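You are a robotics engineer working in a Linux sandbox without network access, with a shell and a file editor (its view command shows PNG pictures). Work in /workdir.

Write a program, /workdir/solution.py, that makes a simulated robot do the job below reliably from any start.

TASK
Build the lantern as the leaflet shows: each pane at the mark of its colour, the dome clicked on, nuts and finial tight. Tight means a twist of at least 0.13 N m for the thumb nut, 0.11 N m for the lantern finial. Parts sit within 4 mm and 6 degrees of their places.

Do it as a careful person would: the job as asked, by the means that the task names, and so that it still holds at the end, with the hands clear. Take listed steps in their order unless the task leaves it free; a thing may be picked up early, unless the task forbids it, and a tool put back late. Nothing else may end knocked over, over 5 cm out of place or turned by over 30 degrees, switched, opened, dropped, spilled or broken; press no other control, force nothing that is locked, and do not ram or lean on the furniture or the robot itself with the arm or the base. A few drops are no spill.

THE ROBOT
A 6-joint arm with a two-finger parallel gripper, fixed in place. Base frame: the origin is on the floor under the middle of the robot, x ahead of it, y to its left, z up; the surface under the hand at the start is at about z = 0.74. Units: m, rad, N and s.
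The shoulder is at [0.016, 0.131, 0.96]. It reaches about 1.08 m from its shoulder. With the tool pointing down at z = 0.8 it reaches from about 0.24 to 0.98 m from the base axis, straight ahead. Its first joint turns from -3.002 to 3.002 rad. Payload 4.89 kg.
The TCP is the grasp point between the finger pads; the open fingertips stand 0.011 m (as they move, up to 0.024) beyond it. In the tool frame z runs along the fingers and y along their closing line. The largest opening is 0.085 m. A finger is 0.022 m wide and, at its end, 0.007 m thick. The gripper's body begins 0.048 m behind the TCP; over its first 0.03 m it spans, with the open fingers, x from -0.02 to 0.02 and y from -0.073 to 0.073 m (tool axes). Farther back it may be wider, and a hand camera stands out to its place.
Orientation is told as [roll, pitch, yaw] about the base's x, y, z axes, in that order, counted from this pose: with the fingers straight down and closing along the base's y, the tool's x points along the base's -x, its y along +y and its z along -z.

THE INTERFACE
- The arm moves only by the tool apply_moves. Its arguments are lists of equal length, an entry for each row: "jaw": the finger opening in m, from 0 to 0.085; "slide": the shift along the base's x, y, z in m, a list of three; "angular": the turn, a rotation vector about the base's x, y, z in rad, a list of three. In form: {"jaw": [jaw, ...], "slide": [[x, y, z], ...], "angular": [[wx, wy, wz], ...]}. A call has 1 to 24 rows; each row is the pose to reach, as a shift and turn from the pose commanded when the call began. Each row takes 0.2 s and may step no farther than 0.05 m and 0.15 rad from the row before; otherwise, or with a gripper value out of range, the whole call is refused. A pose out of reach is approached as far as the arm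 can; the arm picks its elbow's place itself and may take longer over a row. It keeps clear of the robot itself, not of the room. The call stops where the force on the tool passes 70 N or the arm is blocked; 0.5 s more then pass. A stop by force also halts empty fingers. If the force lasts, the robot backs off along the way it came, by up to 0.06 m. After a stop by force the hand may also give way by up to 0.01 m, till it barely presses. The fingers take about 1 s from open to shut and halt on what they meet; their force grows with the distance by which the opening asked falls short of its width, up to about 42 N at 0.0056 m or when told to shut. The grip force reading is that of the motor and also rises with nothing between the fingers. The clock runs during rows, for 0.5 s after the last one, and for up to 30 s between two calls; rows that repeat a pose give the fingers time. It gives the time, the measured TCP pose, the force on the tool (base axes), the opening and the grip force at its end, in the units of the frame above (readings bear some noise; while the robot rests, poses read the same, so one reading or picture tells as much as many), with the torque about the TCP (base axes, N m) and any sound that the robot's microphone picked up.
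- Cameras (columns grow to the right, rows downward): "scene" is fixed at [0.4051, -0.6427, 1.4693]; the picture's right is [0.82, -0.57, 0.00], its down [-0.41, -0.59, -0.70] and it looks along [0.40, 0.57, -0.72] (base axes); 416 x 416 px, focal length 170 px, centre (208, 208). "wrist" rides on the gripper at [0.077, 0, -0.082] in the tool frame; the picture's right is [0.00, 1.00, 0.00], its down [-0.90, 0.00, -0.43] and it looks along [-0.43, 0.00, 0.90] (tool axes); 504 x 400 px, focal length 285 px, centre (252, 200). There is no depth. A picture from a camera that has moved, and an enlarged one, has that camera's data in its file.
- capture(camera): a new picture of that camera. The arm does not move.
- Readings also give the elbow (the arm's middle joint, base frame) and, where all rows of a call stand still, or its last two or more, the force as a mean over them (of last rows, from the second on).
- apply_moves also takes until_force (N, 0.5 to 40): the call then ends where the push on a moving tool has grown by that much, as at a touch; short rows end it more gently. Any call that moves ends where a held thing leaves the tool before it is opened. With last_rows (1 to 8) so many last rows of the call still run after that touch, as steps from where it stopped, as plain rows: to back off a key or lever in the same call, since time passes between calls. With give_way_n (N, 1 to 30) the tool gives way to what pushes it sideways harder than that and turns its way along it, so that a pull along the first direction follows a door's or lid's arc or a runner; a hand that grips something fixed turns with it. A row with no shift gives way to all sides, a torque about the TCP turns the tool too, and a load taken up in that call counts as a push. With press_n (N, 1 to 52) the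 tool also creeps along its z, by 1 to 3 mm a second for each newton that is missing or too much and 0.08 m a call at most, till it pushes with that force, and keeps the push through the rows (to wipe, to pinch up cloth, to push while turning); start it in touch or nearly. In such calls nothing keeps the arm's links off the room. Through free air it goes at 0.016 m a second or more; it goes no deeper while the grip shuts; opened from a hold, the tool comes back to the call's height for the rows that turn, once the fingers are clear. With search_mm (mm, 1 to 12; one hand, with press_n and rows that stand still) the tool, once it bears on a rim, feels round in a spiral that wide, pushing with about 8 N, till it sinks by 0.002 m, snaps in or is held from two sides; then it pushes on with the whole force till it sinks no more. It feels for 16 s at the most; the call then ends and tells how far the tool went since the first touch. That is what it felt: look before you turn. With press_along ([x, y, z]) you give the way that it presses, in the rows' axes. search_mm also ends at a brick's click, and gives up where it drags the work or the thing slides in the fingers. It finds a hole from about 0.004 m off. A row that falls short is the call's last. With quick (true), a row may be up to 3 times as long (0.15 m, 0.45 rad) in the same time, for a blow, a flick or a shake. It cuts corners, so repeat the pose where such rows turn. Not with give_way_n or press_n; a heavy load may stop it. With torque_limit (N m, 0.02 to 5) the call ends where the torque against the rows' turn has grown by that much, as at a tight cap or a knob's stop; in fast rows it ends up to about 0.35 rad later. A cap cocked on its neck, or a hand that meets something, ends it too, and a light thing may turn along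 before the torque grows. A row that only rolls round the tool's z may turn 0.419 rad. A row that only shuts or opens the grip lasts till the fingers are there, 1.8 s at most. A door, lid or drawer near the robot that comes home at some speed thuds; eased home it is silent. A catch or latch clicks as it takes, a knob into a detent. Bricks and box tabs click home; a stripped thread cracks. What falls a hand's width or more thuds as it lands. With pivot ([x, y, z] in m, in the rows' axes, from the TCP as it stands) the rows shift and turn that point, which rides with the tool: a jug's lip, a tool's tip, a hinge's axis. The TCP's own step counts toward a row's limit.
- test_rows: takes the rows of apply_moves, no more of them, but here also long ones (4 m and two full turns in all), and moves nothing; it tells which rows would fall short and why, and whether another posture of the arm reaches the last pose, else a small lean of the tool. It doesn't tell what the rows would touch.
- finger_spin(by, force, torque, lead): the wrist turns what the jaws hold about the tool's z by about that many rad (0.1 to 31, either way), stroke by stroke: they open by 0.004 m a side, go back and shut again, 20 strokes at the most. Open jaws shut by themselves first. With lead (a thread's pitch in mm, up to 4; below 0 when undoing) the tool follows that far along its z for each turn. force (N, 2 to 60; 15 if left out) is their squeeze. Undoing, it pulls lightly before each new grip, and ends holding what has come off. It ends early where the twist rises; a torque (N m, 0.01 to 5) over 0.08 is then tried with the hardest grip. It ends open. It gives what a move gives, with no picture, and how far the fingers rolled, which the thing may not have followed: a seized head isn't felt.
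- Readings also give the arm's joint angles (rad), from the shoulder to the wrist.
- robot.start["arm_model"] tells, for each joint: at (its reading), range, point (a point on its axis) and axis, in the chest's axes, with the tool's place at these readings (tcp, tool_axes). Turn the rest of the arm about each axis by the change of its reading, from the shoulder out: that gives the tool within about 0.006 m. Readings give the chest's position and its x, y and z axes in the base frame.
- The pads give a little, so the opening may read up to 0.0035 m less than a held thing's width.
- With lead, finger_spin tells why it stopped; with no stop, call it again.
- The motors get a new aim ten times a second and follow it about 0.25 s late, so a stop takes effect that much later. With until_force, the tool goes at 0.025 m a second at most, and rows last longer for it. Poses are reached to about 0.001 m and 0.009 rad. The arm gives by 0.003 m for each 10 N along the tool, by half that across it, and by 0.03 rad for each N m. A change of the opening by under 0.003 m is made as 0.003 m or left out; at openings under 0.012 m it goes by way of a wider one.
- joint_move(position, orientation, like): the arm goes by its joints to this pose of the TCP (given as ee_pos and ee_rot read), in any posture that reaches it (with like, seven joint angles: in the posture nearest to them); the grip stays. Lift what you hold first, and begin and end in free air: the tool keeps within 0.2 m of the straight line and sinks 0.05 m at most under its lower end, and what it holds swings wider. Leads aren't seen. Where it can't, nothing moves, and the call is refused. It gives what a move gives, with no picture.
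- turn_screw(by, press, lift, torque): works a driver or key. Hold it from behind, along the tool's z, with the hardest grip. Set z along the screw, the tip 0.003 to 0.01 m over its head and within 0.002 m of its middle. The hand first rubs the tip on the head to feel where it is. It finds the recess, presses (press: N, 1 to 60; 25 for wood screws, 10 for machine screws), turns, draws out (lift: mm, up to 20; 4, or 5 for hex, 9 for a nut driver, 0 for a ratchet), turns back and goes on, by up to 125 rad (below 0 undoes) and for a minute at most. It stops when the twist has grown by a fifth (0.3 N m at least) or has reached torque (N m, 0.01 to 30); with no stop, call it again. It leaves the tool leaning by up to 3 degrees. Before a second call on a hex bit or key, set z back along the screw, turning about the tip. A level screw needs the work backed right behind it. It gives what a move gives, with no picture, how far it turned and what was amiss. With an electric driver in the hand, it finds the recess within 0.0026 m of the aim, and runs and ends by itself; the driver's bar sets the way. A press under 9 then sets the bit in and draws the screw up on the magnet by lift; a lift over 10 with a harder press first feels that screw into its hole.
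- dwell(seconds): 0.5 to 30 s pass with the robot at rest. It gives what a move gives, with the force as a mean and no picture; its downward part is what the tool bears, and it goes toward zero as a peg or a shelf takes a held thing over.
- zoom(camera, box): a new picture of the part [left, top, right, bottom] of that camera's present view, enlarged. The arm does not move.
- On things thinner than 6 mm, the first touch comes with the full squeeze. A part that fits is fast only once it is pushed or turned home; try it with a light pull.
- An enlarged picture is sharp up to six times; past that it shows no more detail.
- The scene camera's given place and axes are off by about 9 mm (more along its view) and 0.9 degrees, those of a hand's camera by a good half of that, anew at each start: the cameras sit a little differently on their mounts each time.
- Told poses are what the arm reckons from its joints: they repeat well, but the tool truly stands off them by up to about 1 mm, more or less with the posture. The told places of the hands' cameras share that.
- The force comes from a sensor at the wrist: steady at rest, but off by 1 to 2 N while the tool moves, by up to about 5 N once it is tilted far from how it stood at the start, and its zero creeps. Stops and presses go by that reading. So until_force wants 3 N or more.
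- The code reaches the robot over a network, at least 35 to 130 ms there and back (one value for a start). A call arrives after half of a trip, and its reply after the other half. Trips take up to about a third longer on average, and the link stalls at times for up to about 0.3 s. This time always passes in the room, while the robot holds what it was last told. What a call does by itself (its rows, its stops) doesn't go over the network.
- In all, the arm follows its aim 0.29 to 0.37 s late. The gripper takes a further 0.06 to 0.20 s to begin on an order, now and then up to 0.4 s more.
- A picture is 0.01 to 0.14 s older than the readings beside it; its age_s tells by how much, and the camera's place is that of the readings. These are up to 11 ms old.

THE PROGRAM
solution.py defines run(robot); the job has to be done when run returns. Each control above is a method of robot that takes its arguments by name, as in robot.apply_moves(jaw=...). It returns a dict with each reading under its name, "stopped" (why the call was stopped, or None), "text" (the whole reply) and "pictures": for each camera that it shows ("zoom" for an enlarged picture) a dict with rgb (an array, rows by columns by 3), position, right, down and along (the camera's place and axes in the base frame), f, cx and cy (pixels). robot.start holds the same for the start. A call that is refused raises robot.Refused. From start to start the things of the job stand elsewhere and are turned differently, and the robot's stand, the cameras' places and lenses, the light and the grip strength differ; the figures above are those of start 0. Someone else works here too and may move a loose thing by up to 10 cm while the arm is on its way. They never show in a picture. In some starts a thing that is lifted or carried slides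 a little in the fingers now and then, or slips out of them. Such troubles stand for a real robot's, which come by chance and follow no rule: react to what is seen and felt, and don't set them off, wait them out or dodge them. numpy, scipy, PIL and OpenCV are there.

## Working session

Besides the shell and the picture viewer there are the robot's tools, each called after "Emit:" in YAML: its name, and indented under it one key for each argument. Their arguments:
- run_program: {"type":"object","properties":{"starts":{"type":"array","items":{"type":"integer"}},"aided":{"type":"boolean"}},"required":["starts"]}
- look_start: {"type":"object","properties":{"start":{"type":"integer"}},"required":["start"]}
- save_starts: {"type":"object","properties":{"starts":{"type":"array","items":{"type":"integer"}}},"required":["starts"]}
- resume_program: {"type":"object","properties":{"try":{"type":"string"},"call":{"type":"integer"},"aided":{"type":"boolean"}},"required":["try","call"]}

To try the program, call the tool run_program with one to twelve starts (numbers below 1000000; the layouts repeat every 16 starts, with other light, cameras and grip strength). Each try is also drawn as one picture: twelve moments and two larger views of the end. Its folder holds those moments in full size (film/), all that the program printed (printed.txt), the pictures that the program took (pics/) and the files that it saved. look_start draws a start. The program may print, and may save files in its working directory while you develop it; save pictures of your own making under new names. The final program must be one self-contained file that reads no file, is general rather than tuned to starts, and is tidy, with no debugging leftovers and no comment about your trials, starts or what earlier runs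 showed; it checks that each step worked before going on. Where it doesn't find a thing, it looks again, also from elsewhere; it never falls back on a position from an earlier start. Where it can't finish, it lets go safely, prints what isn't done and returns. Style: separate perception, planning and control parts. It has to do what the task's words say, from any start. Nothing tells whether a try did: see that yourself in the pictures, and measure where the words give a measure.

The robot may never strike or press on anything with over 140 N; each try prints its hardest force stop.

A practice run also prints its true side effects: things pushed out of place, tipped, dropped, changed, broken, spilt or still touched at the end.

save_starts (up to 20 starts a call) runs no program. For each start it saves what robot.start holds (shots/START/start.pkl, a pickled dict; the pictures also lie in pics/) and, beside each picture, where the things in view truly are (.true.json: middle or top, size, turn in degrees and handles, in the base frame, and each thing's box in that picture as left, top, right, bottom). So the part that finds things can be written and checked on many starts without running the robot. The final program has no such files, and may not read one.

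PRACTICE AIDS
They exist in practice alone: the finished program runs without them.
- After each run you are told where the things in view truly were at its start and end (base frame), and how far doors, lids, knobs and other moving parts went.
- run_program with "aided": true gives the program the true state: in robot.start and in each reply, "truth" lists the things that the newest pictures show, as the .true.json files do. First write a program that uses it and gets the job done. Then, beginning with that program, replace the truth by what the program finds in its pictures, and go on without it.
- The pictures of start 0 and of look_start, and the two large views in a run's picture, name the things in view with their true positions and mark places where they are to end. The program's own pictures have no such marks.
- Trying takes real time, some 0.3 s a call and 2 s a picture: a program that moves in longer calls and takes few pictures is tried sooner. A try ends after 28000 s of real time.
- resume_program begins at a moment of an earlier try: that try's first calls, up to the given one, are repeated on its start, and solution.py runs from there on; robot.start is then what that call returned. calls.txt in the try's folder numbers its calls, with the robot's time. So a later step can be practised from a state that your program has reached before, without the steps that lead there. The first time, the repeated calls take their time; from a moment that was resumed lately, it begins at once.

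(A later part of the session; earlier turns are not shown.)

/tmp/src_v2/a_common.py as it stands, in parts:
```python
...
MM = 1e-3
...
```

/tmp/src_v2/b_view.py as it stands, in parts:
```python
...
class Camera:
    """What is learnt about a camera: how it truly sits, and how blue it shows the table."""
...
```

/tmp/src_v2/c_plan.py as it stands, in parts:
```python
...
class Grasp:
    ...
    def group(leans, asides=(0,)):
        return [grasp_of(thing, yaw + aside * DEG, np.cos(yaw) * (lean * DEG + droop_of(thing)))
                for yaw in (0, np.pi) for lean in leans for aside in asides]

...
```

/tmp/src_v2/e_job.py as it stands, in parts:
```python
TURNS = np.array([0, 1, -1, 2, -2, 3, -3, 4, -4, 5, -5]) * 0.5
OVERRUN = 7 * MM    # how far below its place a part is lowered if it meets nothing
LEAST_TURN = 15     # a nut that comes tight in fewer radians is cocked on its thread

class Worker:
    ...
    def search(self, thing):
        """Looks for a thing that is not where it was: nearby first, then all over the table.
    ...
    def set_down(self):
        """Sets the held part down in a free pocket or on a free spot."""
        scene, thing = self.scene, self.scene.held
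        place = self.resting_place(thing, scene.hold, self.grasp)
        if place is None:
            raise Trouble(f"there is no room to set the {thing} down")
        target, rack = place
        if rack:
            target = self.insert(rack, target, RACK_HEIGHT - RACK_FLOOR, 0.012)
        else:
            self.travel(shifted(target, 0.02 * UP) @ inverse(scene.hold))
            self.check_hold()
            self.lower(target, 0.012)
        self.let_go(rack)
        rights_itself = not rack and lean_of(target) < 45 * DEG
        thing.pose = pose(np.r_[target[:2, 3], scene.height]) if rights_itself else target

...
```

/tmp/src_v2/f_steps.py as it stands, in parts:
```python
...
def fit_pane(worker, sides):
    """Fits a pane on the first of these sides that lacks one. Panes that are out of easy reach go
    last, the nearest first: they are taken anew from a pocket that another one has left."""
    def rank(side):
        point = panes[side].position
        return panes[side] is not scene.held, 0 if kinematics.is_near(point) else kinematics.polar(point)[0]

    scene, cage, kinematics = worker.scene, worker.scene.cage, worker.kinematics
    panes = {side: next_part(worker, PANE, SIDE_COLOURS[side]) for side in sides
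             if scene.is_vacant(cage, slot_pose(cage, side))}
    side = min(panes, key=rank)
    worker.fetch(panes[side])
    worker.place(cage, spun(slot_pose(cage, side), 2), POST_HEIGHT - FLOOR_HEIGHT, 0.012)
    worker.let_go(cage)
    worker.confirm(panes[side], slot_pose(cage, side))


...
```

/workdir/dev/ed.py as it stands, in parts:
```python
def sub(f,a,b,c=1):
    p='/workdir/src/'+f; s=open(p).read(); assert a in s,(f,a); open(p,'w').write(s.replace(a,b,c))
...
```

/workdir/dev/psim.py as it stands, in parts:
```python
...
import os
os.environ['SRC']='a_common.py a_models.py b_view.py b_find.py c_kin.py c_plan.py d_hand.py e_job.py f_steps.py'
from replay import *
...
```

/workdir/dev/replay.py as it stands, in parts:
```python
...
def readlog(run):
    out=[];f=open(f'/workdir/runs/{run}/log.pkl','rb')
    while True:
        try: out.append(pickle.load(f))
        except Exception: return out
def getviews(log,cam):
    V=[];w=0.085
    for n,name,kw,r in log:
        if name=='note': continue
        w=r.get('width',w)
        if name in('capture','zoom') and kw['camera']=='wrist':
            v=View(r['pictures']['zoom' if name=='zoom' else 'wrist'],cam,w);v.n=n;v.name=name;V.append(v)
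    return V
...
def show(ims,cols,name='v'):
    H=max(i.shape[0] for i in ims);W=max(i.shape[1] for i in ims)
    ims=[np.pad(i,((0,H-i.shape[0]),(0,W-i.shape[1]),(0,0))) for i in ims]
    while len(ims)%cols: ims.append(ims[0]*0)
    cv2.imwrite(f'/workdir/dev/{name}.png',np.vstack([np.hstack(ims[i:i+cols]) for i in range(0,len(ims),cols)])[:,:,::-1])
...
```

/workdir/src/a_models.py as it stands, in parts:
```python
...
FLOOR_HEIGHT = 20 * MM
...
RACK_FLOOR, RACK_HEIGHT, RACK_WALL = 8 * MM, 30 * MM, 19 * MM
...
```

Emit:
resume_program:
  try: "064_start160"
  call: 199

```text
start 160: the program ran to its end; ended at 735 s after 170 calls; force stops 0; side effects: none; picture: runs/065_start160/film.png
truly, at the start (base frame, m): lantern cage middle [0.722, 0.36, 0.807], turned -88.0 degrees; lantern pane middle [0.506, 0.696, 0.798], turned 11.0 degrees; lantern pane middle [0.52, 0.626, 0.798], turned 11.0 degrees; lantern pane middle [0.533, 0.555, 0.798], turned 11.0 degrees; lantern pane middle [0.547, 0.484, 0.798], turned 11.0 degrees; lantern pane middle [0.833, 0.613, 0.798], turned 21.0 degrees; lantern pane middle [0.859, 0.546, 0.798], turned 21.0 degrees; candle holder middle [0.892, 0.349, 0.774], turned 17.0 degrees; lantern crown middle [0.452, 0.228, 0.75], turned 19.0 degrees; lantern bead middle [0.633, -0.043, 0.752], turned -38.0 degrees; thumb nut middle [0.564, 0.049, 0.751], turned 30.0 degrees; thumb nut middle [0.606, -0.144, 0.751], turned -13.0 degrees; thumb nut middle [0.733, -0.006, 0.751], turned 25.0 degrees; thumb nut middle [0.627, -0.105, 0.751], turned 175.0 degrees; lantern dome middle [0.733, 0.107, 0.804], turned -123.0 degrees; lantern finial middle [0.831, -0.016, 0.752], turned -177.0 degrees
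truly, at the end (base frame, m): lantern cage middle [0.722, 0.36, 0.807], turned -88.0 degrees; lantern pane middle [0.668, 0.411, 0.81], turned -43.0 degrees; lantern pane middle [0.72, 0.434, 0.81], turned -88.0 degrees; lantern pane middle [0.671, 0.305, 0.81], turned -133.0 degrees; lantern pane middle [0.648, 0.357, 0.81], turned 2.0 degrees; lantern pane middle [0.773, 0.413, 0.81], turned -133.0 degrees; lantern pane middle [0.797, 0.363, 0.81], turned 2.0 degrees; lantern pane middle [0.725, 0.285, 0.81], turned -88.0 degrees; lantern pane middle [0.776, 0.309, 0.81], turned -43.0 degrees; candle holder middle [0.722, 0.36, 0.794], turned 3.0 degrees; short candle middle [0.722, 0.36, 0.839], turned 153.0 degrees; lantern crown middle [0.452, 0.228, 0.75], turned 19.0 degrees; lantern bead middle [0.633, -0.043, 0.752], turned -38.0 degrees; thumb nut middle [0.606, -0.144, 0.751], turned -13.0 degrees; thumb nut middle [0.627, -0.105, 0.751], turned 175.0 degrees; lantern dome middle [0.733, 0.107, 0.804], turned -123.0 degrees
```

```bash
cd /workdir && grep -vE "refit|shows" runs/065_start160/trace.txt | cut -c1-120; cd dev && python3 - <<'EOF'
from replay import *
V=getviews(readlog('065_start160'),Camera())
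show([cv2.resize(v.rgb,None,fx=1.4,fy=1.4) for v in V[-2:]],2)
EOF
```

```text
[199] --- t=404 [(7, 'pane 5')]
[199]   grasp green pane [0.858 0.546 0.748] lean 15 w 52
[207]   hold pane [ 0.1 -0.6  0.1] r[-0.   0.3 -0.1] 0.84 699 w52.0
[212]   hold pane [1.2 0.1 3.7] r[0.1 0.  0.4] 0.92 745 w52.0
[216]   lower -0.2 [ 0.  -0.2  0.7]
[218]   grasp green pane [0.546 0.484 0.748] lean 0 w 4
[234]   lower 0.5 [ 0.3 -0.1  0.9]
[238] --- t=480 [(8, 'pane 6')]
[238]   grasp red pane [0.832 0.612 0.748] lean 30 w 52
[247]   hold pane [ 0.2 -0.5  0.7] r[-0.   0.4 -0. ] 0.77 621 w52.0
[252]   hold pane [-0.3 -0.1  0. ] r[ 0.  -0.5  0.1] 0.97 777 w52.0
[256]   lower -0.3 [0.5 0.  1.3]
[258]   grasp red pane [0.546 0.484 0.748] lean 0 w 4
[275]   lower 2.8 [ 0.8 -1.4  0.8]
[279] --- t=560 [(9, 'pane 7')]
[279]   grasp yellow pane [0.805 0.679 0.748] lean 30 w 52
[289]   hold pane [-0.2 -0.5  0.4] r[0.1 0.2 0.2] 0.78 628 w52.0
[294]   hold pane [ 0.4 -0.  -0. ] r[0.1 0.5 0.1] 1.00 803 w52.0
[298]   lower -0.6 [0.9 0.4 1.2]
[300]   grasp yellow pane [0.545 0.484 0.748] lean 0 w 4
[317]   lower 3.9 [ 0.5 -0.1  0.5]
[321] --- t=640 [(10, 'pane 8')]
[321]   grasp blue pane [0.779 0.746 0.748] lean 40 w 52
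[331]   hold pane [ 0.9 -0.3 -0.2] r[0.1 1.8 0.1] 0.74 591 w52.0
[336]   hold pane [-1.1  0.   0.7] r[ 0.2 -1.8  0.2] 0.92 729 w52.0
[340]   lower -0.0 [0.7 0.4 1.1]
[342]   grasp blue pane [0.545 0.484 0.748] lean 0 w 4
[360]   lower 2.1 [0.3 1.  0.7]
[369] END
```

View /workdir/dev/v.png

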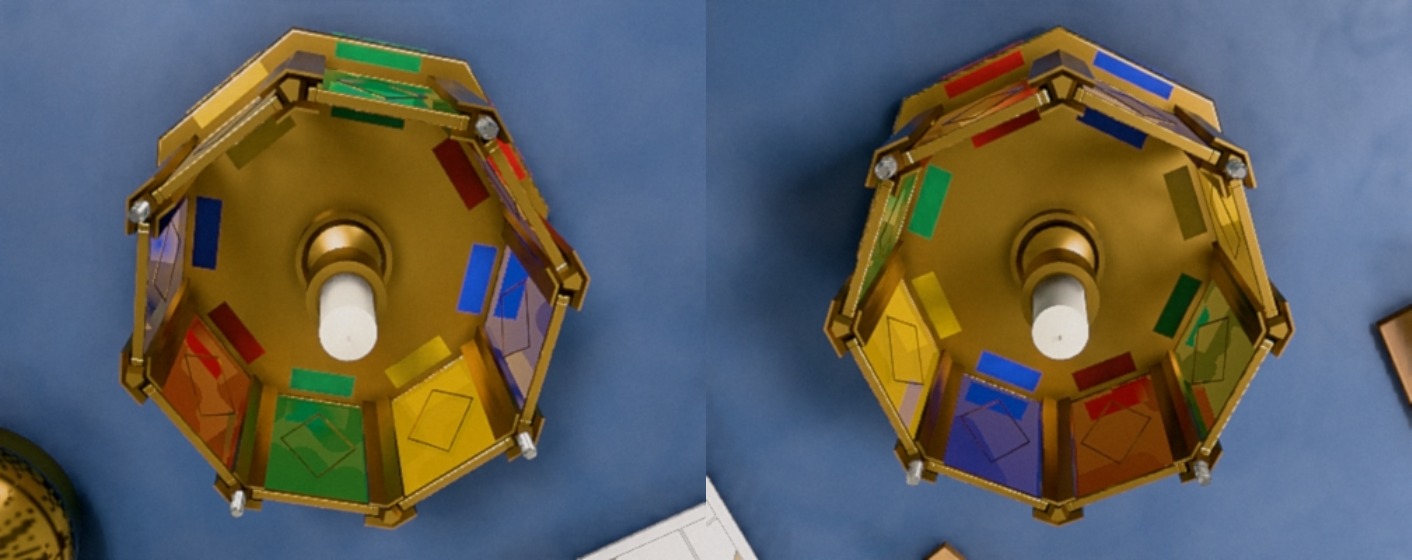

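```bash
cd /workdir/runs && python3 - <<'EOF'
import glob,re,collections
import numpy as np
L=collections.defaultdict(list);miss=[];H=collections.defaultdict(list);R=collections.defaultdict(list)
for d in sorted(glob.glob('06[034]_*')):
    step='';what=''
    for l in open(d+'/trace.txt'):
        n=int(l[1:l.index(']')]) if l[0]=='[' else -1
        if '---' in l: step=re.sub(r' \d$','',(re.findall(r"'(.*?)'",l) or [''])[0])
        m=re.search(r'grasp (.*?) \[.*lean (\d+) w (\d+)',l)
        if m: what=m.groups()
        m=re.search(r'lower (-?[\d.]+)',l)
        if m:
            h=float(m.group(1));L[step].append(h)
            if abs(h)>4.5 and not(step=='pane' and what[2]=='52'): miss.append((d[-3:],n,step,what[1],h))
        m=re.search(r'hold (.*?) \[(.*?)\] r\[.*?\] ([\d.]+) (\d+)',l)
        if m: H[m.group(1)].append((float(m.group(3)),d[-3:],n))
        m=re.search(r'refit (.*?) \[(.*?)\] r\[.*?\] ([\d.]+) (\d+)',l)
        if m: R[m.group(1).split()[-1]].append(float(m.group(3)))
for k,v in L.items(): print(k,len(v),np.percentile(v,[0,5,50,95,100]).round(1))
print(miss)
for k,v in H.items(): print('hold',k,len(v),np.percentile([x[0] for x in v],[0,5,50]).round(2),sorted(v)[:4])
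for k,v in R.items(): print('refit',k,len(v),np.percentile(v,[0,5,25,50]).round(2))
EOF
grep -h TROUBLE 06[034]_*/trace.txt | cut -d' ' -f2- | sort | uniq -c
```

```text
candle holder 36 [-0.3 -0.2  0.2  0.4  0.6]
candle 29 [-0.7 -0.6  0.2  0.7  0.9]
pane 291 [-6.900e+00 -8.000e-01  1.000e-01  1.300e+01  1.021e+02]
crown 30 [-0.8 -0.7 -0.2  0.2 10.7]
thumb nut 154 [-0.8 -0.5  0.4  1.1  5. ]
dome 28 [1.  1.  1.8 2.1 2.4]
bead 28 [-0.4 -0.2  0.4  0.8  1. ]
finial 66 [-3.1 -1.4  0.3  1.2  3.7]
[('129', 250, 'pane', '0', 4.9), ('129', 288, 'pane', '0', 62.3), ('129', 295, 'pane', '0', 101.9), ('129', 380, 'pane', '0', 48.4), ('129', 387, 'pane', '0', 101.7), ('129', 391, 'pane', '0', 102.1), ('130', 194, 'pane', '0', 5.0), ('132', 232, 'pane', '0', 5.7), ('134', 201, 'pane', '0', 5.5), ('139', 392, 'pane', '0', 23.8), ('139', 421, 'pane', '50', 6.2), ('143', 258, 'pane', '0', 6.3), ('149', 155, 'pane', '0', 5.3), ('149', 301, 'pane', '0', 5.1), ('151', 247, 'pane', '0', 6.9), ('156', 256, 'pane', '0', 7.2), ('160', 349, 'pane', '0', 4.8), ('161', 282, 'pane', '0', 48.9), ('161', 355, 'crown', '0', 10.7), ('162', 174, 'pane', '0', 5.1), ('164', 363, 'thumb nut', '60', 5.0), ('165', 187, 'pane', '0', 6.6), ('166', 193, 'pane', '0', 5.2), ('167', 252, 'pane', '0', 11.5), ('167', 273, 'pane', '0', 7.0)]
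hold candle holder 73 [0.79 0.87 0.94] [(0.79, '168', 69), (0.82, '168', 64), (0.84, '162', 79), (0.86, '142', 84)]
hold candle 58 [0.71 0.78 0.9 ] [(0.71, '125', 96), (0.72, '162', 101), (0.73, '162', 106), (0.79, '156', 118)]
hold pane 43 [0.67 0.68 0.92] [(0.67, '151', 398), (0.68, '160', 313), (0.68, '160', 362), (0.69, '128', 330)]
hold crown 61 [0.88 0.9  0.96] [(0.88, '143', 410), (0.89, '139', 459), (0.89, '169', 349), (0.9, '125', 312)]
hold thumb nut 323 [0.78 0.85 0.94] [(0.78, '165', 515), (0.79, '165', 426), (0.79, '166', 442), (0.8, '129', 603)]
hold dome 58 [0.66 0.68 0.77] [(0.66, '162', 411), (0.66, '164', 450), (0.67, '166', 583), (0.68, '130', 435)]
hold bead 56 [0.92 0.94 0.97] [(0.92, '134', 510), (0.93, '139', 586), (0.93, '167', 485), (0.94, '136', 452)]
hold finial 134 [0.66 0.88 0.95] [(0.66, '128', 532), (0.81, '164', 504), (0.84, '160', 563), (0.84, '167', 507)]
refit rack 395 [0.   0.91 0.99 1.  ]
refit holder 68 [0.9  0.91 0.94 0.95]
refit cage 327 [0.54 0.79 0.83 0.86]
refit candle 58 [0.88 0.94 0.99 0.99]
refit crown 98 [0.05 0.08 0.86 0.92]
refit nut 302 [0.   0.18 0.93 0.96]
refit stud 170 [0.9  0.93 0.96 0.97]
refit dome 61 [0.02 0.51 0.62 0.71]
refit bead 59 [0.   0.73 0.92 0.96]
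refit finial 106 [0.04 0.88 0.93 0.96]
refit pane 24 [0.1  0.19 0.66 0.74]
     34 TROUBLE a part slipped out of the fingers
      1 TROUBLE no grasp reaches the candle
      1 TROUBLE the blue pane does not go in
      2 TROUBLE the crown is not between the fingers
      6 TROUBLE the thumb nut cannot be taken from above
```

```bash
cd /workdir/runs && awk -F'[][]' '$2>=262 && $2<=372' 064_start161/trace.txt | cut -c1-130; awk -F'[][]' '$2>=234 && $2<=278' 064_start167/trace.txt | cut -c1-130;  awk -F'[][]' '$2>=272 && $2<=305 || $2>=365 && $2<=410' 060_start129/trace.txt | cut -c1-130
```

```text
[265]   lower -0.2 [-1.2 -0.6 -0.5]
[267]   grasp yellow pane [0.581 0.551 0.748] lean 0 w 4
[271]   refit rack [-0.2 -0.4  0. ] r[0.  0.  0.1] 1.00 81
[279]   refit cage [-0.8 -0.2  0. ] r[ 0.   0.  -0.4] 0.88 175
[282]   lower 48.9 [-1.6 -4.3 -0.8]
[285]   refit cage [0.1 0.  0. ] r[0.  0.  0.1] 0.87 172
[291]   lower -0.2 [-0.2 -4.1  0.7]
[295]   shows yellow pane True
[295] --- t=569 [(10, 'pane 8')]
[295]   grasp blue pane [0.746 0.77  0.748] lean 40 w 4
[298]   refit rack [-0.4 -2.6  0. ] r[ 0.  0. -0.] 1.00 148
[307]   refit rack [0.  1.1 0. ] r[ 0.   0.  -0.1] 1.00 106
[312]   lower 0.2 [-1.2 -0.9 -0.9]
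[314]   grasp blue pane [0.581 0.552 0.748] lean 0 w 4
[318]   refit rack [-0.5  0.3  0. ] r[0.  0.  0.1] 0.88 72
[328]   refit cage [1.1 0.3 0. ] r[0.  0.  0.7] 0.89 155
[334]   lower -0.0 [-0.8 -0.6  1.1]
[338]   shows blue pane True
[338] --- t=656 [(11, 'crown')]
[338]   grasp crown [0.614 0.116 0.74 ] lean 0 w 5
[341]   refit crown [ 0.9 -0.2  0. ] r[0.  0.  0.1] 0.98 680
[347]   hold crown [-0.5 -0.1  0.9] r[ 0.3  0.7 -0.4] 0.98 517 w5.1
[350]   refit cage [-0.3  0.4  0. ] r[0. 0. 0.] 0.95 156
[352]   hold crown [0.  0.2 0.7] r[-0.9  0.1 -0.1] 0.93 510 w5.1
[355]   lower 10.7 [ 0.3 -0.8 -3.5]
[358]   refit cage [-0.2  0.1  0. ] r[0. 0. 0.] 0.94 155
[360]   hold crown [-0.  -0.   0.2] r[-0.2 -0.1  0. ] 0.96 530 w5.1
[363]   lower -0.2 [-0.5 -0.7 -2.2]
[366]   refit crown [-0.  -0.1  0. ] r[0.  0.  0.1] 0.93 619
[366]   shows crown True
[366] --- t=701 [(12, 'thumb nut 1')]
[366]   grasp thumb nut [ 0.456 -0.069  0.74 ] lean 0 w 20
[369]   refit thumb nut [ 0.6 -0.2  0. ] r[0. 0. 0.] 0.96 358
[236]   shows blue pane True
[236] --- t=454 [(8, 'pane 6')]
[236]   grasp yellow pane [0.732 0.4   0.748] lean 0 w 4
[239]   refit rack [ 0.2 -0.   0. ] r[ 0.  0. -0.] 1.00 126
[248]   refit cage [ 0.2 -0.   0. ] r[ 0.   0.  -0.1] 0.95 195
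[252]   lower 11.5 [ 0.8 -1.3  0.4]
[256]   shows yellow pane True
[256] --- t=495 [(9, 'pane 7')]
[256]   grasp green pane [0.728 0.256 0.748] lean 0 w 4
[260]   refit rack [0.  1.4 0. ] r[0. 0. 0.] 0.88 52
[269]   refit cage [-0.1 -0.   0. ] r[ 0.   0.  -0.1] 0.89 185
[273]   lower 7.0 [ 0.1 -1.2  0.4]
[277]   shows green pane True
[277] --- t=539 [(10, 'pane 8')]
[277]   grasp red pane [0.73  0.329 0.748] lean 0 w 4
[272]   grasp red pane [0.58  0.552 0.748] lean 0 w 4
[275]   refit rack [-0.7  1.   0. ] r[0.  0.  0.1] 0.97 78
[284]   refit cage [ 0.1 -0.2  0. ] r[ 0.   0.  -0.1] 0.84 188
[288]   lower 62.3 [ 3.5 -1.6 -0.9]
[291]   refit cage [0.3 0.2 0. ] r[ 0.  0. -0.] 0.83 182
[295]   lower 101.9 [-0.1 -0.1  1.2]
[300]   lower 0.0 [-0.1 -1.2  1.2]
[304]   shows red pane True
[304] --- t=596 [(9, 'pane 7')]
[304]   grasp yellow pane [0.734 0.7   0.748] lean 30 w 4
[367]   refit rack [ 0.4 -0.3  0. ] r[ 0.   0.  -0.1] 0.98 80
[377]   refit cage [0.1 0.2 0. ] r[ 0.   0.  -0.1] 0.87 150
[380]   lower 48.4 [ 0.6 -3.6 -0.6]
[383]   refit cage [ 0.2 -0.   0. ] r[0. 0. 0.] 0.87 153
[387]   lower 101.7 [-0.5 -0.6  1.1]
[391]   lower 102.1 [-0.5 -0.8  0.8]
[397]   lower 0.1 [-0.3 -0.2  1.4]
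[401]   shows blue pane True
[401] --- t=794 [(11, 'crown')]
[401]   grasp crown [0.615 0.116 0.74 ] lean 0 w 5
[404]   refit crown [0.4 0.1 0. ] r[0.  0.  0.1] 0.97 673
[409] TROUBLE the crown is not between the fingers
[410]   grasp crown [0.615 0.116 0.74 ] lean 0 w 5
```

```bash
cd /workdir/runs && grep -l "crown is not between" 06[034]_*/trace.txt; cd ../dev; python3 - <<'EOF'
from replay import *
import subprocess
for f in subprocess.getoutput('grep -n "crown is not between" ../runs/06[034]_*/trace.txt').splitlines():
    run=f.split('/')[2];n=int(f.split('[')[1].split(']')[0]);print(run,n)
    for m,name,kw,r in readlog(run):
        if n-4<=m<=n+11 and name not in('zoom','capture'): print('  ',m,name,np.round(r['ee_pos'],4),r['width'],r['gripper_force'],r['ft_force'],(r['stopped'] or '')[:40], kw.get('jaw',[0])[-1])
EOF
cat ../src/d_hand.py
```

```text
060_start129/trace.txt
063_start154/trace.txt
060_start129 409
   405 apply_moves [0.6122 0.1635 0.8188] 0.0228 0.1 [-0.5, -0.5, 1.0]  0.023
   406 apply_moves [0.6121 0.1633 0.8172] 0.0228 0.1 [-0.4, -0.4, 1.3]  0.023
   407 apply_moves [0.6126 0.1636 0.771 ] 0.0228 0.0 [-0.6, -0.4, 0.6]  0.023
   408 apply_moves [0.6125 0.1636 0.7701] 0.0228 0.0 [-0.5, -0.8, 0.4]  0.023
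   409 apply_moves [0.6125 0.1636 0.7701] 0.0 31.9 [-0.3, -0.5, 0.6]  0.0
   410 apply_moves [0.6123 0.1636 1.0006] 0.0 31.0 [-0.5, -0.7, 0.1]  0.0
   411 apply_moves [0.6123 0.1636 1.0006] 0.0228 0.0 [-0.2, -0.5, 0.3]  0.023
   412 apply_moves [0.6125 0.1639 0.8303] 0.0228 0.0 [-0.9, -0.6, 0.6]  0.023
   414 apply_moves [0.6126 0.1085 0.9986] 0.0228 0.1 [-0.3, -0.4, -0.1]  0.023
   416 apply_moves [0.613  0.1235 0.9991] 0.0228 0.1 [-0.2, -0.7, -0.2]  0.023
   418 apply_moves [0.6131 0.1233 1.0002] 0.0228 0.1 [-0.5, -0.6, -0.3]  0.023
   419 apply_moves [0.6131 0.1233 1.0001] 0.0 31.8 [-0.3, -0.7, -0.1]  0.0
   420 apply_moves [0.6133 0.1473 1.1345] 0.0 31.7 [-0.4, -1.0, 0.0]  0.0
063_start154 316
   313 apply_moves [0.6305 0.1152 0.8178] 0.0228 0.0 [-0.7, 0.4, 0.2]  0.023
   314 apply_moves [0.6309 0.1153 0.7704] 0.0228 0.1 [0.0, 0.2, 0.3]  0.023
   315 apply_moves [0.6309 0.1153 0.7698] 0.0228 0.1 [0.0, 0.3, 0.6]  0.023
   316 apply_moves [0.6305 0.115  0.7698] 0.0 24.8 [0.1, 0.2, 0.1]  0.0
   317 apply_moves [0.6303 0.1152 0.9998] 0.0 25.1 [0.0, 0.4, -0.1]  0.0
   318 apply_moves [0.6304 0.1152 0.9998] 0.0228 0.2 [0.3, 0.1, -0.5]  0.023
   319 apply_moves [0.6307 0.1146 0.8302] 0.0228 0.0 [-0.4, 0.2, 0.6]  0.023
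   321 apply_moves [0.6299 0.0612 0.9985] 0.0228 0.0 [-0.3, 0.3, -0.3]  0.023
   323 apply_moves [0.6315 0.0753 0.9977] 0.0228 0.0 [0.0, 0.5, 0.5]  0.023
   325 apply_moves [0.6315 0.0753 1.0006] 0.0228 0.1 [0.0, 0.2, -0.1]  0.023
   326 apply_moves [0.6315 0.0753 1.0006] 0.0 24.9 [0.1, 0.4, -0.2]  0.0
   327 apply_moves [0.6329 0.0983 1.134 ] 0.0 24.9 [-0.1, 0.2, -0.5]  0.0
# ======================================================================
# Control
# ======================================================================

class Hand:
    """Moves the tool, works the fingers and takes pictures with the hand camera."""

    ROWS_PER_CALL = 24
    GIVE = 0.4 * MM     # of the arm, for each newton along the fingers

    def __init__(self, robot, camera):
        self.robot, self.camera = robot, camera
        self.jaw = min(robot.start["width"], 0.085)
        self.bias = np.zeros(3)     # between the tool's told place and its camera's
        self.catch = None           # the last sound of the dome's catch: "snap" shut or "pop" open
        self.read(robot.start)

    def listen(self, reply):
        self.heard = reply["text"].partition("heard:")[2].partition("\n")[0]
        self.catch = [self.catch, *re.findall("snap|pop", self.heard)][-1]
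        return reply

    def read(self, reply):
        self.reply, self.width = self.listen(reply), max(reply["width"], 0.0)
        axes = Rotation.from_euler("xyz", reply["ee_rot"]).as_matrix() @ FINGERS_DOWN
        self.pose = pose(reply["ee_pos"] + self.bias, axes)
        return reply

    def call(self, rows, **options):
        """Runs through these poses in one call; returns why it stopped early, or None."""
        reply = self.robot.apply_moves(
            jaw=[float(self.jaw)] * len(rows),
            slide=[(p[:3, 3] - self.pose[:3, 3]).tolist() for p in rows],
            angular=[rotation_vector(p[:3, :3] @ self.pose[:3, :3].T).tolist() for p in rows],
            **options)
        stopped = self.read(reply)["stopped"]
        if stopped and "left the tool" in stopped:
            raise Trouble("a part slipped out of the fingers")
        if "leant on something" in reply["text"]:
            raise Trouble("the arm met something")
        return stopped

    def run(self, rows, **options):
        for first in range(0, len(rows), self.ROWS_PER_CALL):
            stopped = self.call(rows[first:first + self.ROWS_PER_CALL], **options)
            if stopped:
                return stopped
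        return None

    def follow(self, path, step=0.04):
        """Moves through free air along a path, starting and ending gently."""
        path = [self.pose] + path
        lengths = [max(np.linalg.norm(b[:3, 3] - a[:3, 3]) / step,
                       np.linalg.norm(rotation_vector(b[:3, :3] @ a[:3, :3].T)) / 0.13, 1e-6)
                   for a, b in zip(path, path[1:])]
        marks = np.r_[0, np.cumsum(lengths)]
        paces = np.r_[0.4, np.ones(int(marks[-1])), 0.5, 0.2]
        rows = []
        for at in np.cumsum(paces) / paces.sum() * marks[-1]:
            k = min(np.searchsorted(marks, at), len(lengths)) - 1
            rows.append(blend(path[k], path[k + 1], (at - marks[k]) / lengths[k]))
        stopped = self.run(rows + [path[-1]])
        if stopped or np.linalg.norm(self.pose[:3, 3] - path[-1][:3, 3]) > 8 * MM:
            raise Trouble(f"the arm stopped short ({stopped})")

    def go(self, goal, step=0.04):
        self.follow([goal], step)

    def settle(self, goal):
        """Goes to a pose close by as exactly as the arm can."""
        self.go(goal, 0.015)
        if np.linalg.norm(self.pose[:3, 3] - goal[:3, 3]) > 0.45 * MM:
            self.call([goal] * 2)

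    def feel(self, goal, force=4.0, step=1.5 * MM):
        """Creeps straight to goal; returns whether a touch ended the move."""
        return self.run(straight(self.pose, goal, step)[1:] + [goal], until_force=force) is not None

    def press(self, force, **options):
        """Pushes along the fingers, then eases off."""
        self.call([self.pose] * 10, press_n=force, **options)
        for _ in range(4):
            push = -np.dot(self.reply["ft_force"], self.pose[:3, 2])
            if push > 4:
                self.call([drawn_back(self.pose, push * self.GIVE)] * 3)

    def spin(self, way, torque):
        """Screws what the fingers hold on (way 1) or off (way -1), for a minute at most. Returns how
        far the fingers rolled and whether the twist reached that torque."""
        reply = self.read(self.robot.finger_spin(by=31 * way, force=15, torque=torque, lead=way * THREAD_PITCH_MM))
        self.jaw = self.width
        if "crack" in self.heard:
            raise Impasse("a thread cracked")
        return abs(reply["fingers rolled"]), "rose to the torque" in (reply["stopped"] or "")

    def set_jaw(self, opening):
        if abs(opening - self.jaw) > MM:
            self.jaw = opening
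            self.call([self.pose] * 2)

    def look(self, points=None):
        """A view by the hand camera, enlarged on these points if any are given."""
        if points is None:
            name, reply = "wrist", self.robot.capture(camera="wrist")
        else:
            name, reply = "zoom", self.robot.zoom(camera="wrist", box=self.box_around(points))
        view = View(self.listen(reply)["pictures"][name], self.camera, self.width)
        self.bias += 0.3 * (view.tool[:3, 3] - self.pose[:3, 3])
        self.pose = view.tool
        return view

    def box_around(self, points):
        lens = View(self.robot.start["pictures"]["wrist"], self.camera)
        pixels = lens.project(points, self.pose @ CAMERA_MOUNT @ self.camera.correction)
        low, high = np.clip([pixels.min(axis=0) - 8, pixels.max(axis=0) + 8], 0, lens.size)
        size = lens.size * np.clip(max((high - low) / lens.size), 0.2, 1.0)
        corner = np.clip((low + high - size) / 2, 0, lens.size - size)
        return [int(v) for v in np.r_[corner, corner + size]]
```

```bash
cd /workdir/dev && python3 - <<'EOF'
from ed import *
sub('e_job.py','''LEAST_TURN = 15 ''','''PANE_SLIDE = 18 * MM    # how far a pane may have slid down between the pads unseen
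LEAST_TURN = 15 ''')
sub('e_job.py','RACK_HEIGHT - RACK_FLOOR, 0.012)','RACK_HEIGHT - RACK_FLOOR, PANE_SLIDE)')
sub('f_steps.py','POST_HEIGHT - FLOOR_HEIGHT, 0.012)','POST_HEIGHT - FLOOR_HEIGHT, PANE_SLIDE)')
sub('e_job.py','''OVERRUN = 7 * MM    # how''','''OVERRUN = 7 * MM        # how''')
sub('e_job.py','''LEAST_TURN = 15     # a nut''','''LEAST_TURN = 15         # a nut''')
EOF
cd .. && head -5 src/e_job.py && ./build.sh final && python3 dev/lint.py; cat src/a_common.py | head -60; sed -n 1,420p src/b_find.py
```

```text
TURNS = np.array([0, 1, -1, 2, -2, 3, -3, 4, -4, 5, -5]) * 0.5
OVERRUN = 7 * MM        # how far below its place a part is lowered if it meets nothing
PANE_SLIDE = 18 * MM    # how far a pane may have slid down between the pads unseen
LEAST_TURN = 15         # a nut that comes tight in fewer radians is cocked on its thread

"""Builds the lantern as its leaflet shows: candle holder, candle, eight panes,
crown, four nuts, dome, bead and finial.

Parts of this file: geometry and part models, perception, planning, control,
and the steps of the job. Poses are 4 x 4 matrices in the base frame; units are
m, rad and N.
"""
import re
from dataclasses import dataclass, replace
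from functools import cached_property, partial
from itertools import islice, product

import cv2
import numpy as np
from scipy import ndimage
from scipy.spatial import ConvexHull, cKDTree
from scipy.spatial.transform import Rotation

MM = 1e-3
DEG = np.pi / 180
UP = np.array([0.0, 0.0, 1.0])


class Trouble(Exception):
    """A step did not work."""


class Impasse(Exception):
    """A step did not work, and trying again would not help."""


# ======================================================================
# Geometry
# ======================================================================

def unit(v):
    return v / np.maximum(np.linalg.norm(v, axis=-1, keepdims=True), 1e-12)


def wrap(angle, period=2 * np.pi):
    return (angle + period / 2) % period - period / 2


def level(angle):
    """The level unit vector of that bearing."""
    return np.array([np.cos(angle), np.sin(angle), 0.0])


def bearing(v):
    return np.arctan2(v[1], v[0])


def rotation(vector):
    return Rotation.from_rotvec(vector).as_matrix()


def rotation_vector(matrix):
    return Rotation.from_matrix(matrix).as_rotvec()


def largest_patch(mask):
    patches, _ = ndimage.label(mask)
    return patches == 1 + np.bincount(patches.ravel(), minlength=2)[1:].argmax()


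def table_outline(picture, height):
    """The corners of the table top, roughly, from the fixed camera's picture."""
    view = View(picture, Camera())
    blueness = view.blueness()
    blue = (blueness > 0.115) & (blueness < 0.3) & (view.rgb[..., 2] > 35)
    pixels = np.argwhere(largest_patch(ndimage.binary_opening(blue, np.ones((5, 5)))))[:, ::-1]
    if len(pixels) < 100:
        raise Trouble("the table does not show")
    return cv2.convexHull(view.on_plane(pixels + 0.5, height)[:, :2].astype(np.float32))


class FloorMap:
    """The table from above: where it is bare, and where no view shows it."""

    CELL = 3 * MM
    REACH = 1.35

    def __init__(self, views, height):
        self.height = height
        axis = np.arange(-self.REACH, self.REACH, self.CELL)
        self.shown, seen_bare = np.zeros((2, len(axis), len(axis)), np.uint8)
        self.warm = np.zeros(self.shown.shape, np.float32)
        for view in views:
            corners = self.cells(view.on_plane(box((0, view.size[0]), (0, view.size[1]), [0])[:, :2], height))
            (x0, y0), (x1, y1) = np.clip([corners.min(axis=0), corners.max(axis=0)], 0, len(axis))
            if x0 == x1 or y0 == y1:
                continue
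            x, y = np.meshgrid(axis[x0:x1], axis[y0:y1], indexing="ij")
            pixels = view.project(np.stack([x, y, np.full(x.shape, height + 4 * MM)], axis=-1))
            shown = sample(view.clear(finger_margin=8 * MM), pixels) > 0.9
            self.shown[x0:x1, y0:y1] += shown
            table = cv2.erode(view.likeness("table"), np.ones((3, 3)))
            seen_bare[x0:x1, y0:y1] += shown & (sample(table, pixels) > 0.6)
            self.warm[x0:x1, y0:y1] += shown * view.likeness("wood", pixels)
        self.bare = seen_bare > 0.22 * self.shown
        self.warm /= np.maximum(self.shown, 1)

    def cells(self, points):
        return np.round((np.asarray(points)[..., :2] + self.REACH) / self.CELL).astype(int)

    def point(self, cell):
        return np.r_[np.array(cell) * self.CELL - self.REACH, self.height]

    def points(self, mask):
        cells = np.argwhere(mask)
        return np.c_[cells * self.CELL - self.REACH, np.full(len(cells), self.height)]

    def at(self, grid, points):
        cells = np.clip(self.cells(points), 0, len(grid) - 1)
        return grid[cells[..., 0], cells[..., 1]]

    def footprint(self, solids, margin=0.0):
        mask = np.zeros(self.bare.shape, np.uint8)
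        for solid in filter(len, solids):
            cv2.fillConvexPoly(mask, cv2.convexHull(self.cells(solid)[:, ::-1].astype(np.int32)), 1)
        return self.distance_to(mask > 0) <= margin

    def distance_to(self, mask):
        return cv2.distanceTransform((~mask).astype(np.uint8), cv2.DIST_L2, 5) * self.CELL

    @cached_property
    def open_space(self):
        """The largest bare patch."""
        robot_foot = self.footprint([circle(0.36)])
        return largest_patch(ndimage.binary_opening(self.bare & ~robot_foot, iterations=4))

    @cached_property
    def top(self):
        return self.footprint([self.points(self.open_space)])

    @cached_property
    def inside(self):
        """How far each cell is from the table's edge."""
        return self.distance_to(~self.top)

    def covered_on(self, table, solids=()):
        """The cells of that table that something covers, other than these solids."""
        return (self.shown > 0) & ~self.bare & (table.inside > 0.01) & ~self.footprint(solids, 6 * MM)

    @cached_property
    def covered(self):
        return self.covered_on(self)

    def stencils(self, shape, yaw):
        """Averaging kernels for the inside of a shape's footprint and for the rim round it."""
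        half = int(shape.radius / self.CELL) + 6
        mask = np.zeros((2 * half + 1, 2 * half + 1), np.uint8)
        for value, solids in ((1, shape.solids), (0, [window[0] for window in shape.windows])):
            for solid in solids:
                cells = np.round(solid @ rotation(UP * yaw).T / self.CELL)[:, 1::-1] + half
                cv2.fillConvexPoly(mask, cv2.convexHull(cells.astype(np.int32)), value)
        core = cv2.erode(mask, np.ones((3, 3)))
        rim = cv2.dilate(mask, np.ones((11, 11))) - cv2.dilate(mask, np.ones((3, 3)))
        return [(kernel / kernel.sum()).astype(np.float32) for kernel in (core, rim)]

    def matches(self, shape, yaws, covered, count):
        """The poses at which a large shape's footprint best fits the covered cells."""
        cells = np.argwhere(ndimage.binary_opening(covered))
        if not len(cells) or not count:
            return []
        low, high = np.maximum(cells.min(axis=0) - 8, 0), cells.max(axis=0) + 8
        window = np.s_[low[0]:high[0], low[1]:high[1]]
        full = (covered * np.clip(0.5 + self.warm, 0, 1))[window].astype(np.float32)
        best, turn = np.zeros((2,) + full.shape, np.float32)
        for yaw in yaws:
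            core, rim = self.stencils(shape, yaw)
            inside = cv2.filter2D(full, -1, core, borderType=cv2.BORDER_CONSTANT)
            around = cv2.filter2D(covered[window].astype(np.float32), -1, rim, borderType=cv2.BORDER_CONSTANT)
            score = inside * inside * inside * (1 - around)
            turn[score > best], best = yaw, np.maximum(best, score)
        poses = []
        while len(poses) < count and best.max() > 0.2:
            x, y = np.unravel_index(best.argmax(), best.shape)
            poses.append(standing(self.point(low + (x, y)), turn[x, y]))
            best[max(x - 15, 0):x + 15, max(y - 15, 0):y + 15] = 0
        return poses

    def blobs(self, covered):
        """The middles of the covered patches that may be small parts."""
        depth = ndimage.gaussian_filter(self.distance_to(~covered), 1)
        peaks = (depth == ndimage.maximum_filter(depth, 9)) & (depth > 4 * MM) & (depth < 0.03)
        return self.points(peaks)

    @cached_property
    def walls(self):
        """Points of the walls that may stand behind the table's far edges."""
        outside = self.distance_to(self.top)
        ring = (outside > 0.04) & (outside < 0.045)
        points = self.points(ring)
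        outward = np.stack([slope[ring] for slope in np.gradient(outside)], axis=1)
        feet = thinned(points[(outward * points[:, :2]).sum(axis=1) > 0], 0.02)
        return np.vstack([feet + z * UP for z in np.arange(0, 0.8, 0.02)])

    def leaflet_pose(self):
        """Roughly where the leaflet stands, or None. It is the largest thing there, and its
        front edge is straight."""
        filled = self.top & ~self.open_space & (self.shown > 0)
        core = largest_patch(self.distance_to(~filled) > 0.055)
        if core.sum() * self.CELL ** 2 < 0.012:
            return None
        paper = filled & (self.distance_to(core) < 0.08)
        rim = self.points(paper & (self.distance_to(self.open_space) < 0.012))
        middle, lines = self.points(paper).mean(axis=0), []
        for angle in bearing(middle) + np.arange(-60, 60, 1.5) * DEG:
            counts, borders = np.histogram(rim @ level(angle), np.arange(0, middle @ level(angle), 0.012))
            lines.append((counts.max(), angle, borders[counts.argmax()] + 0.006))
        _, angle, offset = max(lines)
        front = standing(offset * level(angle) + self.height * UP, angle)
        local = transform(inverse(front), self.points(paper))
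        ends = np.percentile(local[local[:, 0] < 0.06, 1], [0, 100])
        return front @ pose([-LEAFLET.vertices[:, 0].min(), ends.mean(), 0])


def views_of(views, point, count, hidden_by=()):
    """The views that show this point best: unhidden and from close above."""
    shown = [view for view in views if sample(view.clear(finger_margin=8 * MM), view.project(point)) > 0.9
             and sample(view.cover(hidden_by), view.project(point)) < 0.5]
    return sorted(shown, key=lambda view: np.linalg.norm(view.pose[:3, 3] - point))[:count]


def finish_share(views, thing):
    """How much of a thing's silhouette has the colour of its material."""
    masks = [view.cover(thing.solids) * view.clear() for view in views]
    total = sum((mask * view.likeness(thing.shape.finish)).sum() for view, mask in zip(views, masks))
    return total / max(sum(mask.sum() for mask in masks), 1)


def find_leaflet(views, floor):
    """A list with the leaflet, if it shows."""
    guess = floor.leaflet_pose()
    if guess is None:
        return []
    fit = fit_on_table(views_of(views, transform(guess, [-0.09, 0, 0]), 6), LEAFLET, [guess], 0.03)
    return [Thing(LEAFLET, fit.pose)]


def find_cage(views, floor, carried=()):
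    """The cage's pose, or None."""
    for guess in floor.matches(CAGE, np.arange(0, 45, 15) * DEG, floor.covered, 3):
        turns = [guess @ standing((0, 0, 0), a * DEG) for a in range(0, 180, 5)]
        for view in views_of(views, guess[:3, 3], 3):
            fit = fit_cage([view], turns, 0.018, carried=carried)
            if fit.share > 0.4 and fit.count > 25:
                return fit.pose
    return None


def pane_colour(view, at):
    """The colour of the pane that a view from the front shows at this pose, or None."""
    face = view.project(transform(at, box([0], np.linspace(-19, 19, 9), np.linspace(60, 90, 7)) * MM))
    shares = {colour: view.likeness(colour, face).mean() for colour in SIDE_COLOURS}
    colour = max(shares, key=shares.get)
    return colour if shares[colour] > 0.4 else None


def fit_rack(views, guess, radius, hidden_by=()):
    """Fits a rack's outline, leaving out what its panes may hide. Unless one of its ends shows,
    its place along its length stays as it was."""
    hidden_by = [transform(guess, RACK_LOAD), *hidden_by]
    turns = [guess @ standing((0, 0, 0), a * DEG) for a in (-2, 0, 2)]
    fit = fit_on_table(views, RACK, turns, radius, hidden_by)
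    lengthwise, on_ends = fit.pose[:3, 1], 0
    for view in views:
        edges = outline_edges(view, RACK, fit.pose).within(view.clear(hidden_by))
        ahead = unit(view.project(edges.points + MM * lengthwise) - view.project(edges.points))
        ends = edges.where(abs((ahead * edges.normals).sum(axis=1)) > 0.7)
        on_ends += ends.measure(1.0)[1].sum() if len(ends.points) else 0
    if on_ends < 6:
        fit.pose = shifted(fit.pose, lengthwise * (lengthwise @ (guess - fit.pose)[:3, 3]))
    return fit


def fit_crown(views, guess, radius, turns=(0, 45)):
    fits = [fit_on_table(views, CROWN, [guess @ standing((0, 0, 0), a * DEG)], radius) for a in turns]
    return max(fits, key=lambda fit: fit.share)


def fit_resting(views, shape, point, radius, hidden_by):
    """Fits a small part near a point of the table in each of the ways in which it can rest."""
    half = shape.height / 2
    fits = [fit_on_table(views, shape, [pose(point)], radius, hidden_by)]
    for tilt in shape.tilts:
        guesses = [resting(shape, point - min(shape.radius, half) * np.sin(tilt) * level(a), a, tilt)
                   for a in np.arange(0, 360, 20) * DEG]
        fit = fit_on_table(views, shape, guesses, max(half - shape.radius, radius), hidden_by)
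        middle = Thing(shape, fit.pose).middle
        end_for_end = standing(middle, np.pi) @ pose(-middle) @ fit.pose
        fits += [fit, fit_on_table(views, shape, [end_for_end], 5 * MM, hidden_by)]
    return fits


def identify(views, point, shapes, hidden_by=()):
    """Which of these small parts stands or lies at the point: (thing, score)."""
    best = (None, 0.0)
    for shape in shapes:
        if finish_share(views, Thing(Shape("", shape.finish, [disc(6, 4, 16)]), pose(point))) < 0.35:
            continue
        for fit in fit_resting(views, shape, point, 8 * MM, hidden_by):
            thing = Thing(shape, fit.pose)
            score = fit.share * min(1.0, finish_share(views, thing) / 0.6) * min(1.0, fit.count / 30)
            if not thing.upright and shape is not FINIAL:
                score -= 0.08
            if score > best[1]:
                best = (thing, score)
    return best


def find_things(views, table, known, wanted, closer):
    """Finds parts of the wanted shapes (a list, with repeats) among what the known things
    leave unexplained. table is the map of the whole table; closer(point) gives closer
    views of a point where these leave a doubt."""
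    floor, found, tried = FloorMap(views, table.height), [], []

    def unexplained():
        return floor.covered_on(table, solids_of(known + found))

    def missing(shape):
        return wanted.count(shape) - sum(thing.shape is shape for thing in found)

    def is_new(point):
        return all(np.linalg.norm((thing.middle - point)[:2]) > 0.016 for thing in known + found)

    for shape, yaws in ((CROWN, range(0, 45, 5)), (DOME, [0]), (RACK, range(0, 180, 3))):
        for _ in range(missing(shape)):
            for guess in floor.matches(shape, np.array(yaws) * DEG, unexplained(), 3):
                near = views_of(views, guess[:3, 3], 4)
                fit = (fit_rack(near, guess, 0.012) if shape is RACK else
                       fit_crown(near, guess, 0.012) if shape is CROWN else
                       fit_on_table(near, shape, [guess], 0.012))
                if fit.share > 0.4:
                    found.append(Thing(shape, fit.pose))
                    break

    tall = solids_of(known + found) + [transform(t.pose, RACK_LOAD) for t in known + found if t.shape is RACK]
    for _ in range(2):      # of two parts that touch, one may show only once the other is known
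        small = list(filter(missing, SMALL_PARTS))
        points = [point for point in (floor.blobs(unexplained()) if small else [])
                  if all(np.linalg.norm(point - other) > 5 * MM for other in tried)]
        tried += points
        guesses = [(*identify(views_of(views, point, 3, tall), point, small, tall), point) for point in points]
        for thing, score, point in sorted(guesses, key=lambda guess: -guess[1]):
            if score > 0.1 and any(map(missing, small)) and is_new(thing.middle):
                if score < 0.85 or not missing(thing.shape):
                    thing, score = identify(closer(point), point, list(filter(missing, small)), tall)
                if score > 0.55 and is_new(thing.middle):
                    found.append(thing)
    return found


def find_dome(views, table, known, closer):
    """The dome's pose, whether it stands, leans on something or lies; None if it does not show."""
    def edges_at(at):
        return [outline_edges(view, DOME, at).within(view.clear(hidden_by)) for view in near]

    floor, hidden_by = FloorMap(views, table.height), solids_of(known)
    for guess in floor.matches(DOME, [0], floor.covered_on(table, hidden_by), 2):
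        near = closer(guess[:3, 3], 0.12)
        stands, *tipped = fit_resting(near, DOME, guess[:3, 3], 0.04, hidden_by)
        fits = [fit_edges(edges_at, fit.pose, [0.15] * 3 + [0.01] * 3, 6 * MM) for fit in tipped]
        best = max(fits, key=lambda fit: fit.share)
        if any(fit.share > 0.6 and fit.count > 100 for fit in (best, stands)):
            return stands.pose if stands.share > best.share - 0.05 else tipped_ahead(best.pose)
    return None


def colour_patch(view, colour, table, hidden_by):
    """The mask of the largest patch of a colour that lies over the table and is no known thing."""
    mask = view.likeness(colour) * view.clear(hidden_by) > 0.5
    mask[mask] = table.at(table.top, view.on_plane(np.argwhere(mask)[:, ::-1] + 0.5, table.height))
    return largest_patch(ndimage.binary_closing(mask, iterations=3))


def patch_middle(view, patch, z):
    """Where a patch is, taken at that height, and its area there."""
    middle = view.on_plane(np.argwhere(patch)[:, ::-1].mean(axis=0, keepdims=True) + 0.5, z)[0]
    return middle, patch.sum() / view.scale(middle) ** 2


def match_pane(views, patches, start, turns, shifts, hidden_by):
    """The pose at which a pane best covers these patches, by a narrowing random search. It begins
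    with the pane's middle at start, and turns and shifts it only about and along the marked axes."""
    def overlap():
        points, common, union = middles[:, None] + face @ axes.transpose(0, 2, 1), 0.0, 1.0
        for view, patch, mask in zip(views, patches, masks):
            slant = abs(axes[:, :, 0] @ unit(start[:3, 3] - view.pose[:3, 3])) + 0.05
            area = 52 * 100 * slant * (MM * view.scale(start[:3, 3])) ** 2
            covered, clear = (area[:, None] * sample(mask, view.project(points)).mean(axis=1)).T
            common, union = common + covered, union + clear + patch.sum() - covered
        return common / union

    def scatter(spread, marked):
        return random.normal(0, spread, middles.shape) * marked @ start[:3, :3].T

    face = box([0], np.linspace(-22, 22, 5), np.linspace(-45, 45, 9)) * MM
    masks = [np.dstack([patch, view.clear(hidden_by)]) for view, patch in zip(views, patches)]
    random, middles = np.random.default_rng(0), np.tile(start[:3, 3], (4000, 1))
    axes = rotation(scatter(2.0, turns)) @ start[:3, :3]
    for spread in np.geomspace(1, 0.08, 12):
        middles = middles + scatter(0.012 * spread, shifts)
        axes = rotation(scatter(0.25 * spread, turns)) @ axes
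        best = np.argsort(-overlap())[:100].repeat(20)
        middles, axes = middles[best], axes[best]
    return pose(middles[0], axes[0]) @ pose(-PANE.height / 2 * UP)


def settled(at, height):
    """A loose pane's pose with its top end uppermost, and square on the table if it nearly is so."""
    at = at if at[2, 2] > 0 else at @ PANE_END_FOR_END
    steepest = at[:3, abs(at[2, :3]).argmax()]
    turn = rotation_between(steepest * np.sign(steepest[2]), UP)
    if np.linalg.norm(turn) < 3 * DEG:
        middle = pose(Thing(PANE, at).middle)
        at = middle @ pose(axes=rotation(turn)) @ inverse(middle) @ at
    above = Thing(PANE, at).vertices[:, 2].min() - height
    return shifted(at, -above * UP) if above < 2.5 * MM else at


def fit_loose_pane(views, colour, table, known, middle, hidden_by):
    """Fits a pane near that middle: turned any way, or tipped over in the slot of a rack."""
    def against_table(at):
        return [outline_edges(view, PANE, at).within(view.clear(hidden_by)) for view in views]

    def all_round(at):
        return [visible_edges(view, PANE, at, blockers)[0].within(view.clear()) for view in views]

    near = [thing for thing in known if np.linalg.norm(thing.position - middle) < 0.3]
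    blockers = [planes_of(solid) for solid in solids_of(near)]
    patches = [colour_patch(view, colour, table, hidden_by) for view in views]
    ways, fits = [(pose(middle), np.ones(3), np.ones(3))], []
    for rack in near:
        aside, along, above = transform(inverse(rack.pose), middle)
        if rack.shape is RACK and abs(aside) < 0.07:
            ways.append((rack.pose @ pose([0, along, above]), np.array([1, 0, 0]), np.array([0, 1, 1])))
    for start, turns, shifts in ways:
        at = match_pane(views, patches, start, turns, shifts, hidden_by)
        for edges_at, reach in ((against_table, 5 * MM), (all_round, 2 * MM)):
            fit = fit_edges(edges_at, at, np.r_[0.1 * turns + 0.01, 0.01 * shifts + 0.3 * MM], reach,
                            pose(Thing(PANE, at).middle, start[:3, :3]))
            at = fit.pose
        fits.append(fit)
    return max(fits, key=lambda fit: fit.share)


def find_pane(views, table, known, colour, closer):
    """The pose of a loose pane, whether it lies, stands or leans; None if none shows."""
    hidden_by = solids_of(known)
    patches = [(view, colour_patch(view, colour, table, hidden_by)) for view in views]
    seen = [patch_middle(view, patch, table.height + 0.03) for view, patch in patches if patch.any()]
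    middle, area = max(seen, key=lambda entry: entry[1], default=(None, 0.0))
    views = closer(middle) if area > 0.025 ** 2 else []
    if len(views) < 2:
        return None
    fit = fit_loose_pane(views, colour, table, known, middle, hidden_by)
    return settled(fit.pose, table.height) if fit.share > 0.6 and fit.count > 50 else None


def fit_thing(views, thing, radius, hidden_by):
    """Fits a thing that should be within radius of where it was."""
    if thing.seat:
        return fit_raised(views[0], thing.shape, thing.pose, radius, hidden_by)
    if thing.shape is PANE:
        return fit_raised(views[0], PANE, thing.pose, 3 * MM, hidden_by)
    if thing.shape is CAGE:
        return fit_cage(views, [thing.pose], radius, hidden_by)
    if thing.shape is RACK:
        return fit_rack(views, thing.pose, radius, hidden_by)
    fit = fit_on_table(views, thing.shape, [thing.pose], radius, hidden_by)
    if thing.shape in SMALL_PARTS and (fit.share < 0.85 or not thing.upright):     # it may rest otherwise
        below = np.r_[thing.middle[:2], thing.vertices[:, 2].min()]
        other = max(fit_resting(views, thing.shape, below, radius, hidden_by), key=lambda fit: fit.share)
        if other.share > max(fit.share + (0.1 if thing.upright else 0.03), 0.7):
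            return other
    return fit
```

```bash
cd /workdir && grep -cE "_p\(|pickle|open\(|truth" solution.py; md5sum solution.py; cp solution.py /tmp/solution_final_a.py
```

```text
0
a268ff1616344f345ad0665703a3d375  solution.py
```

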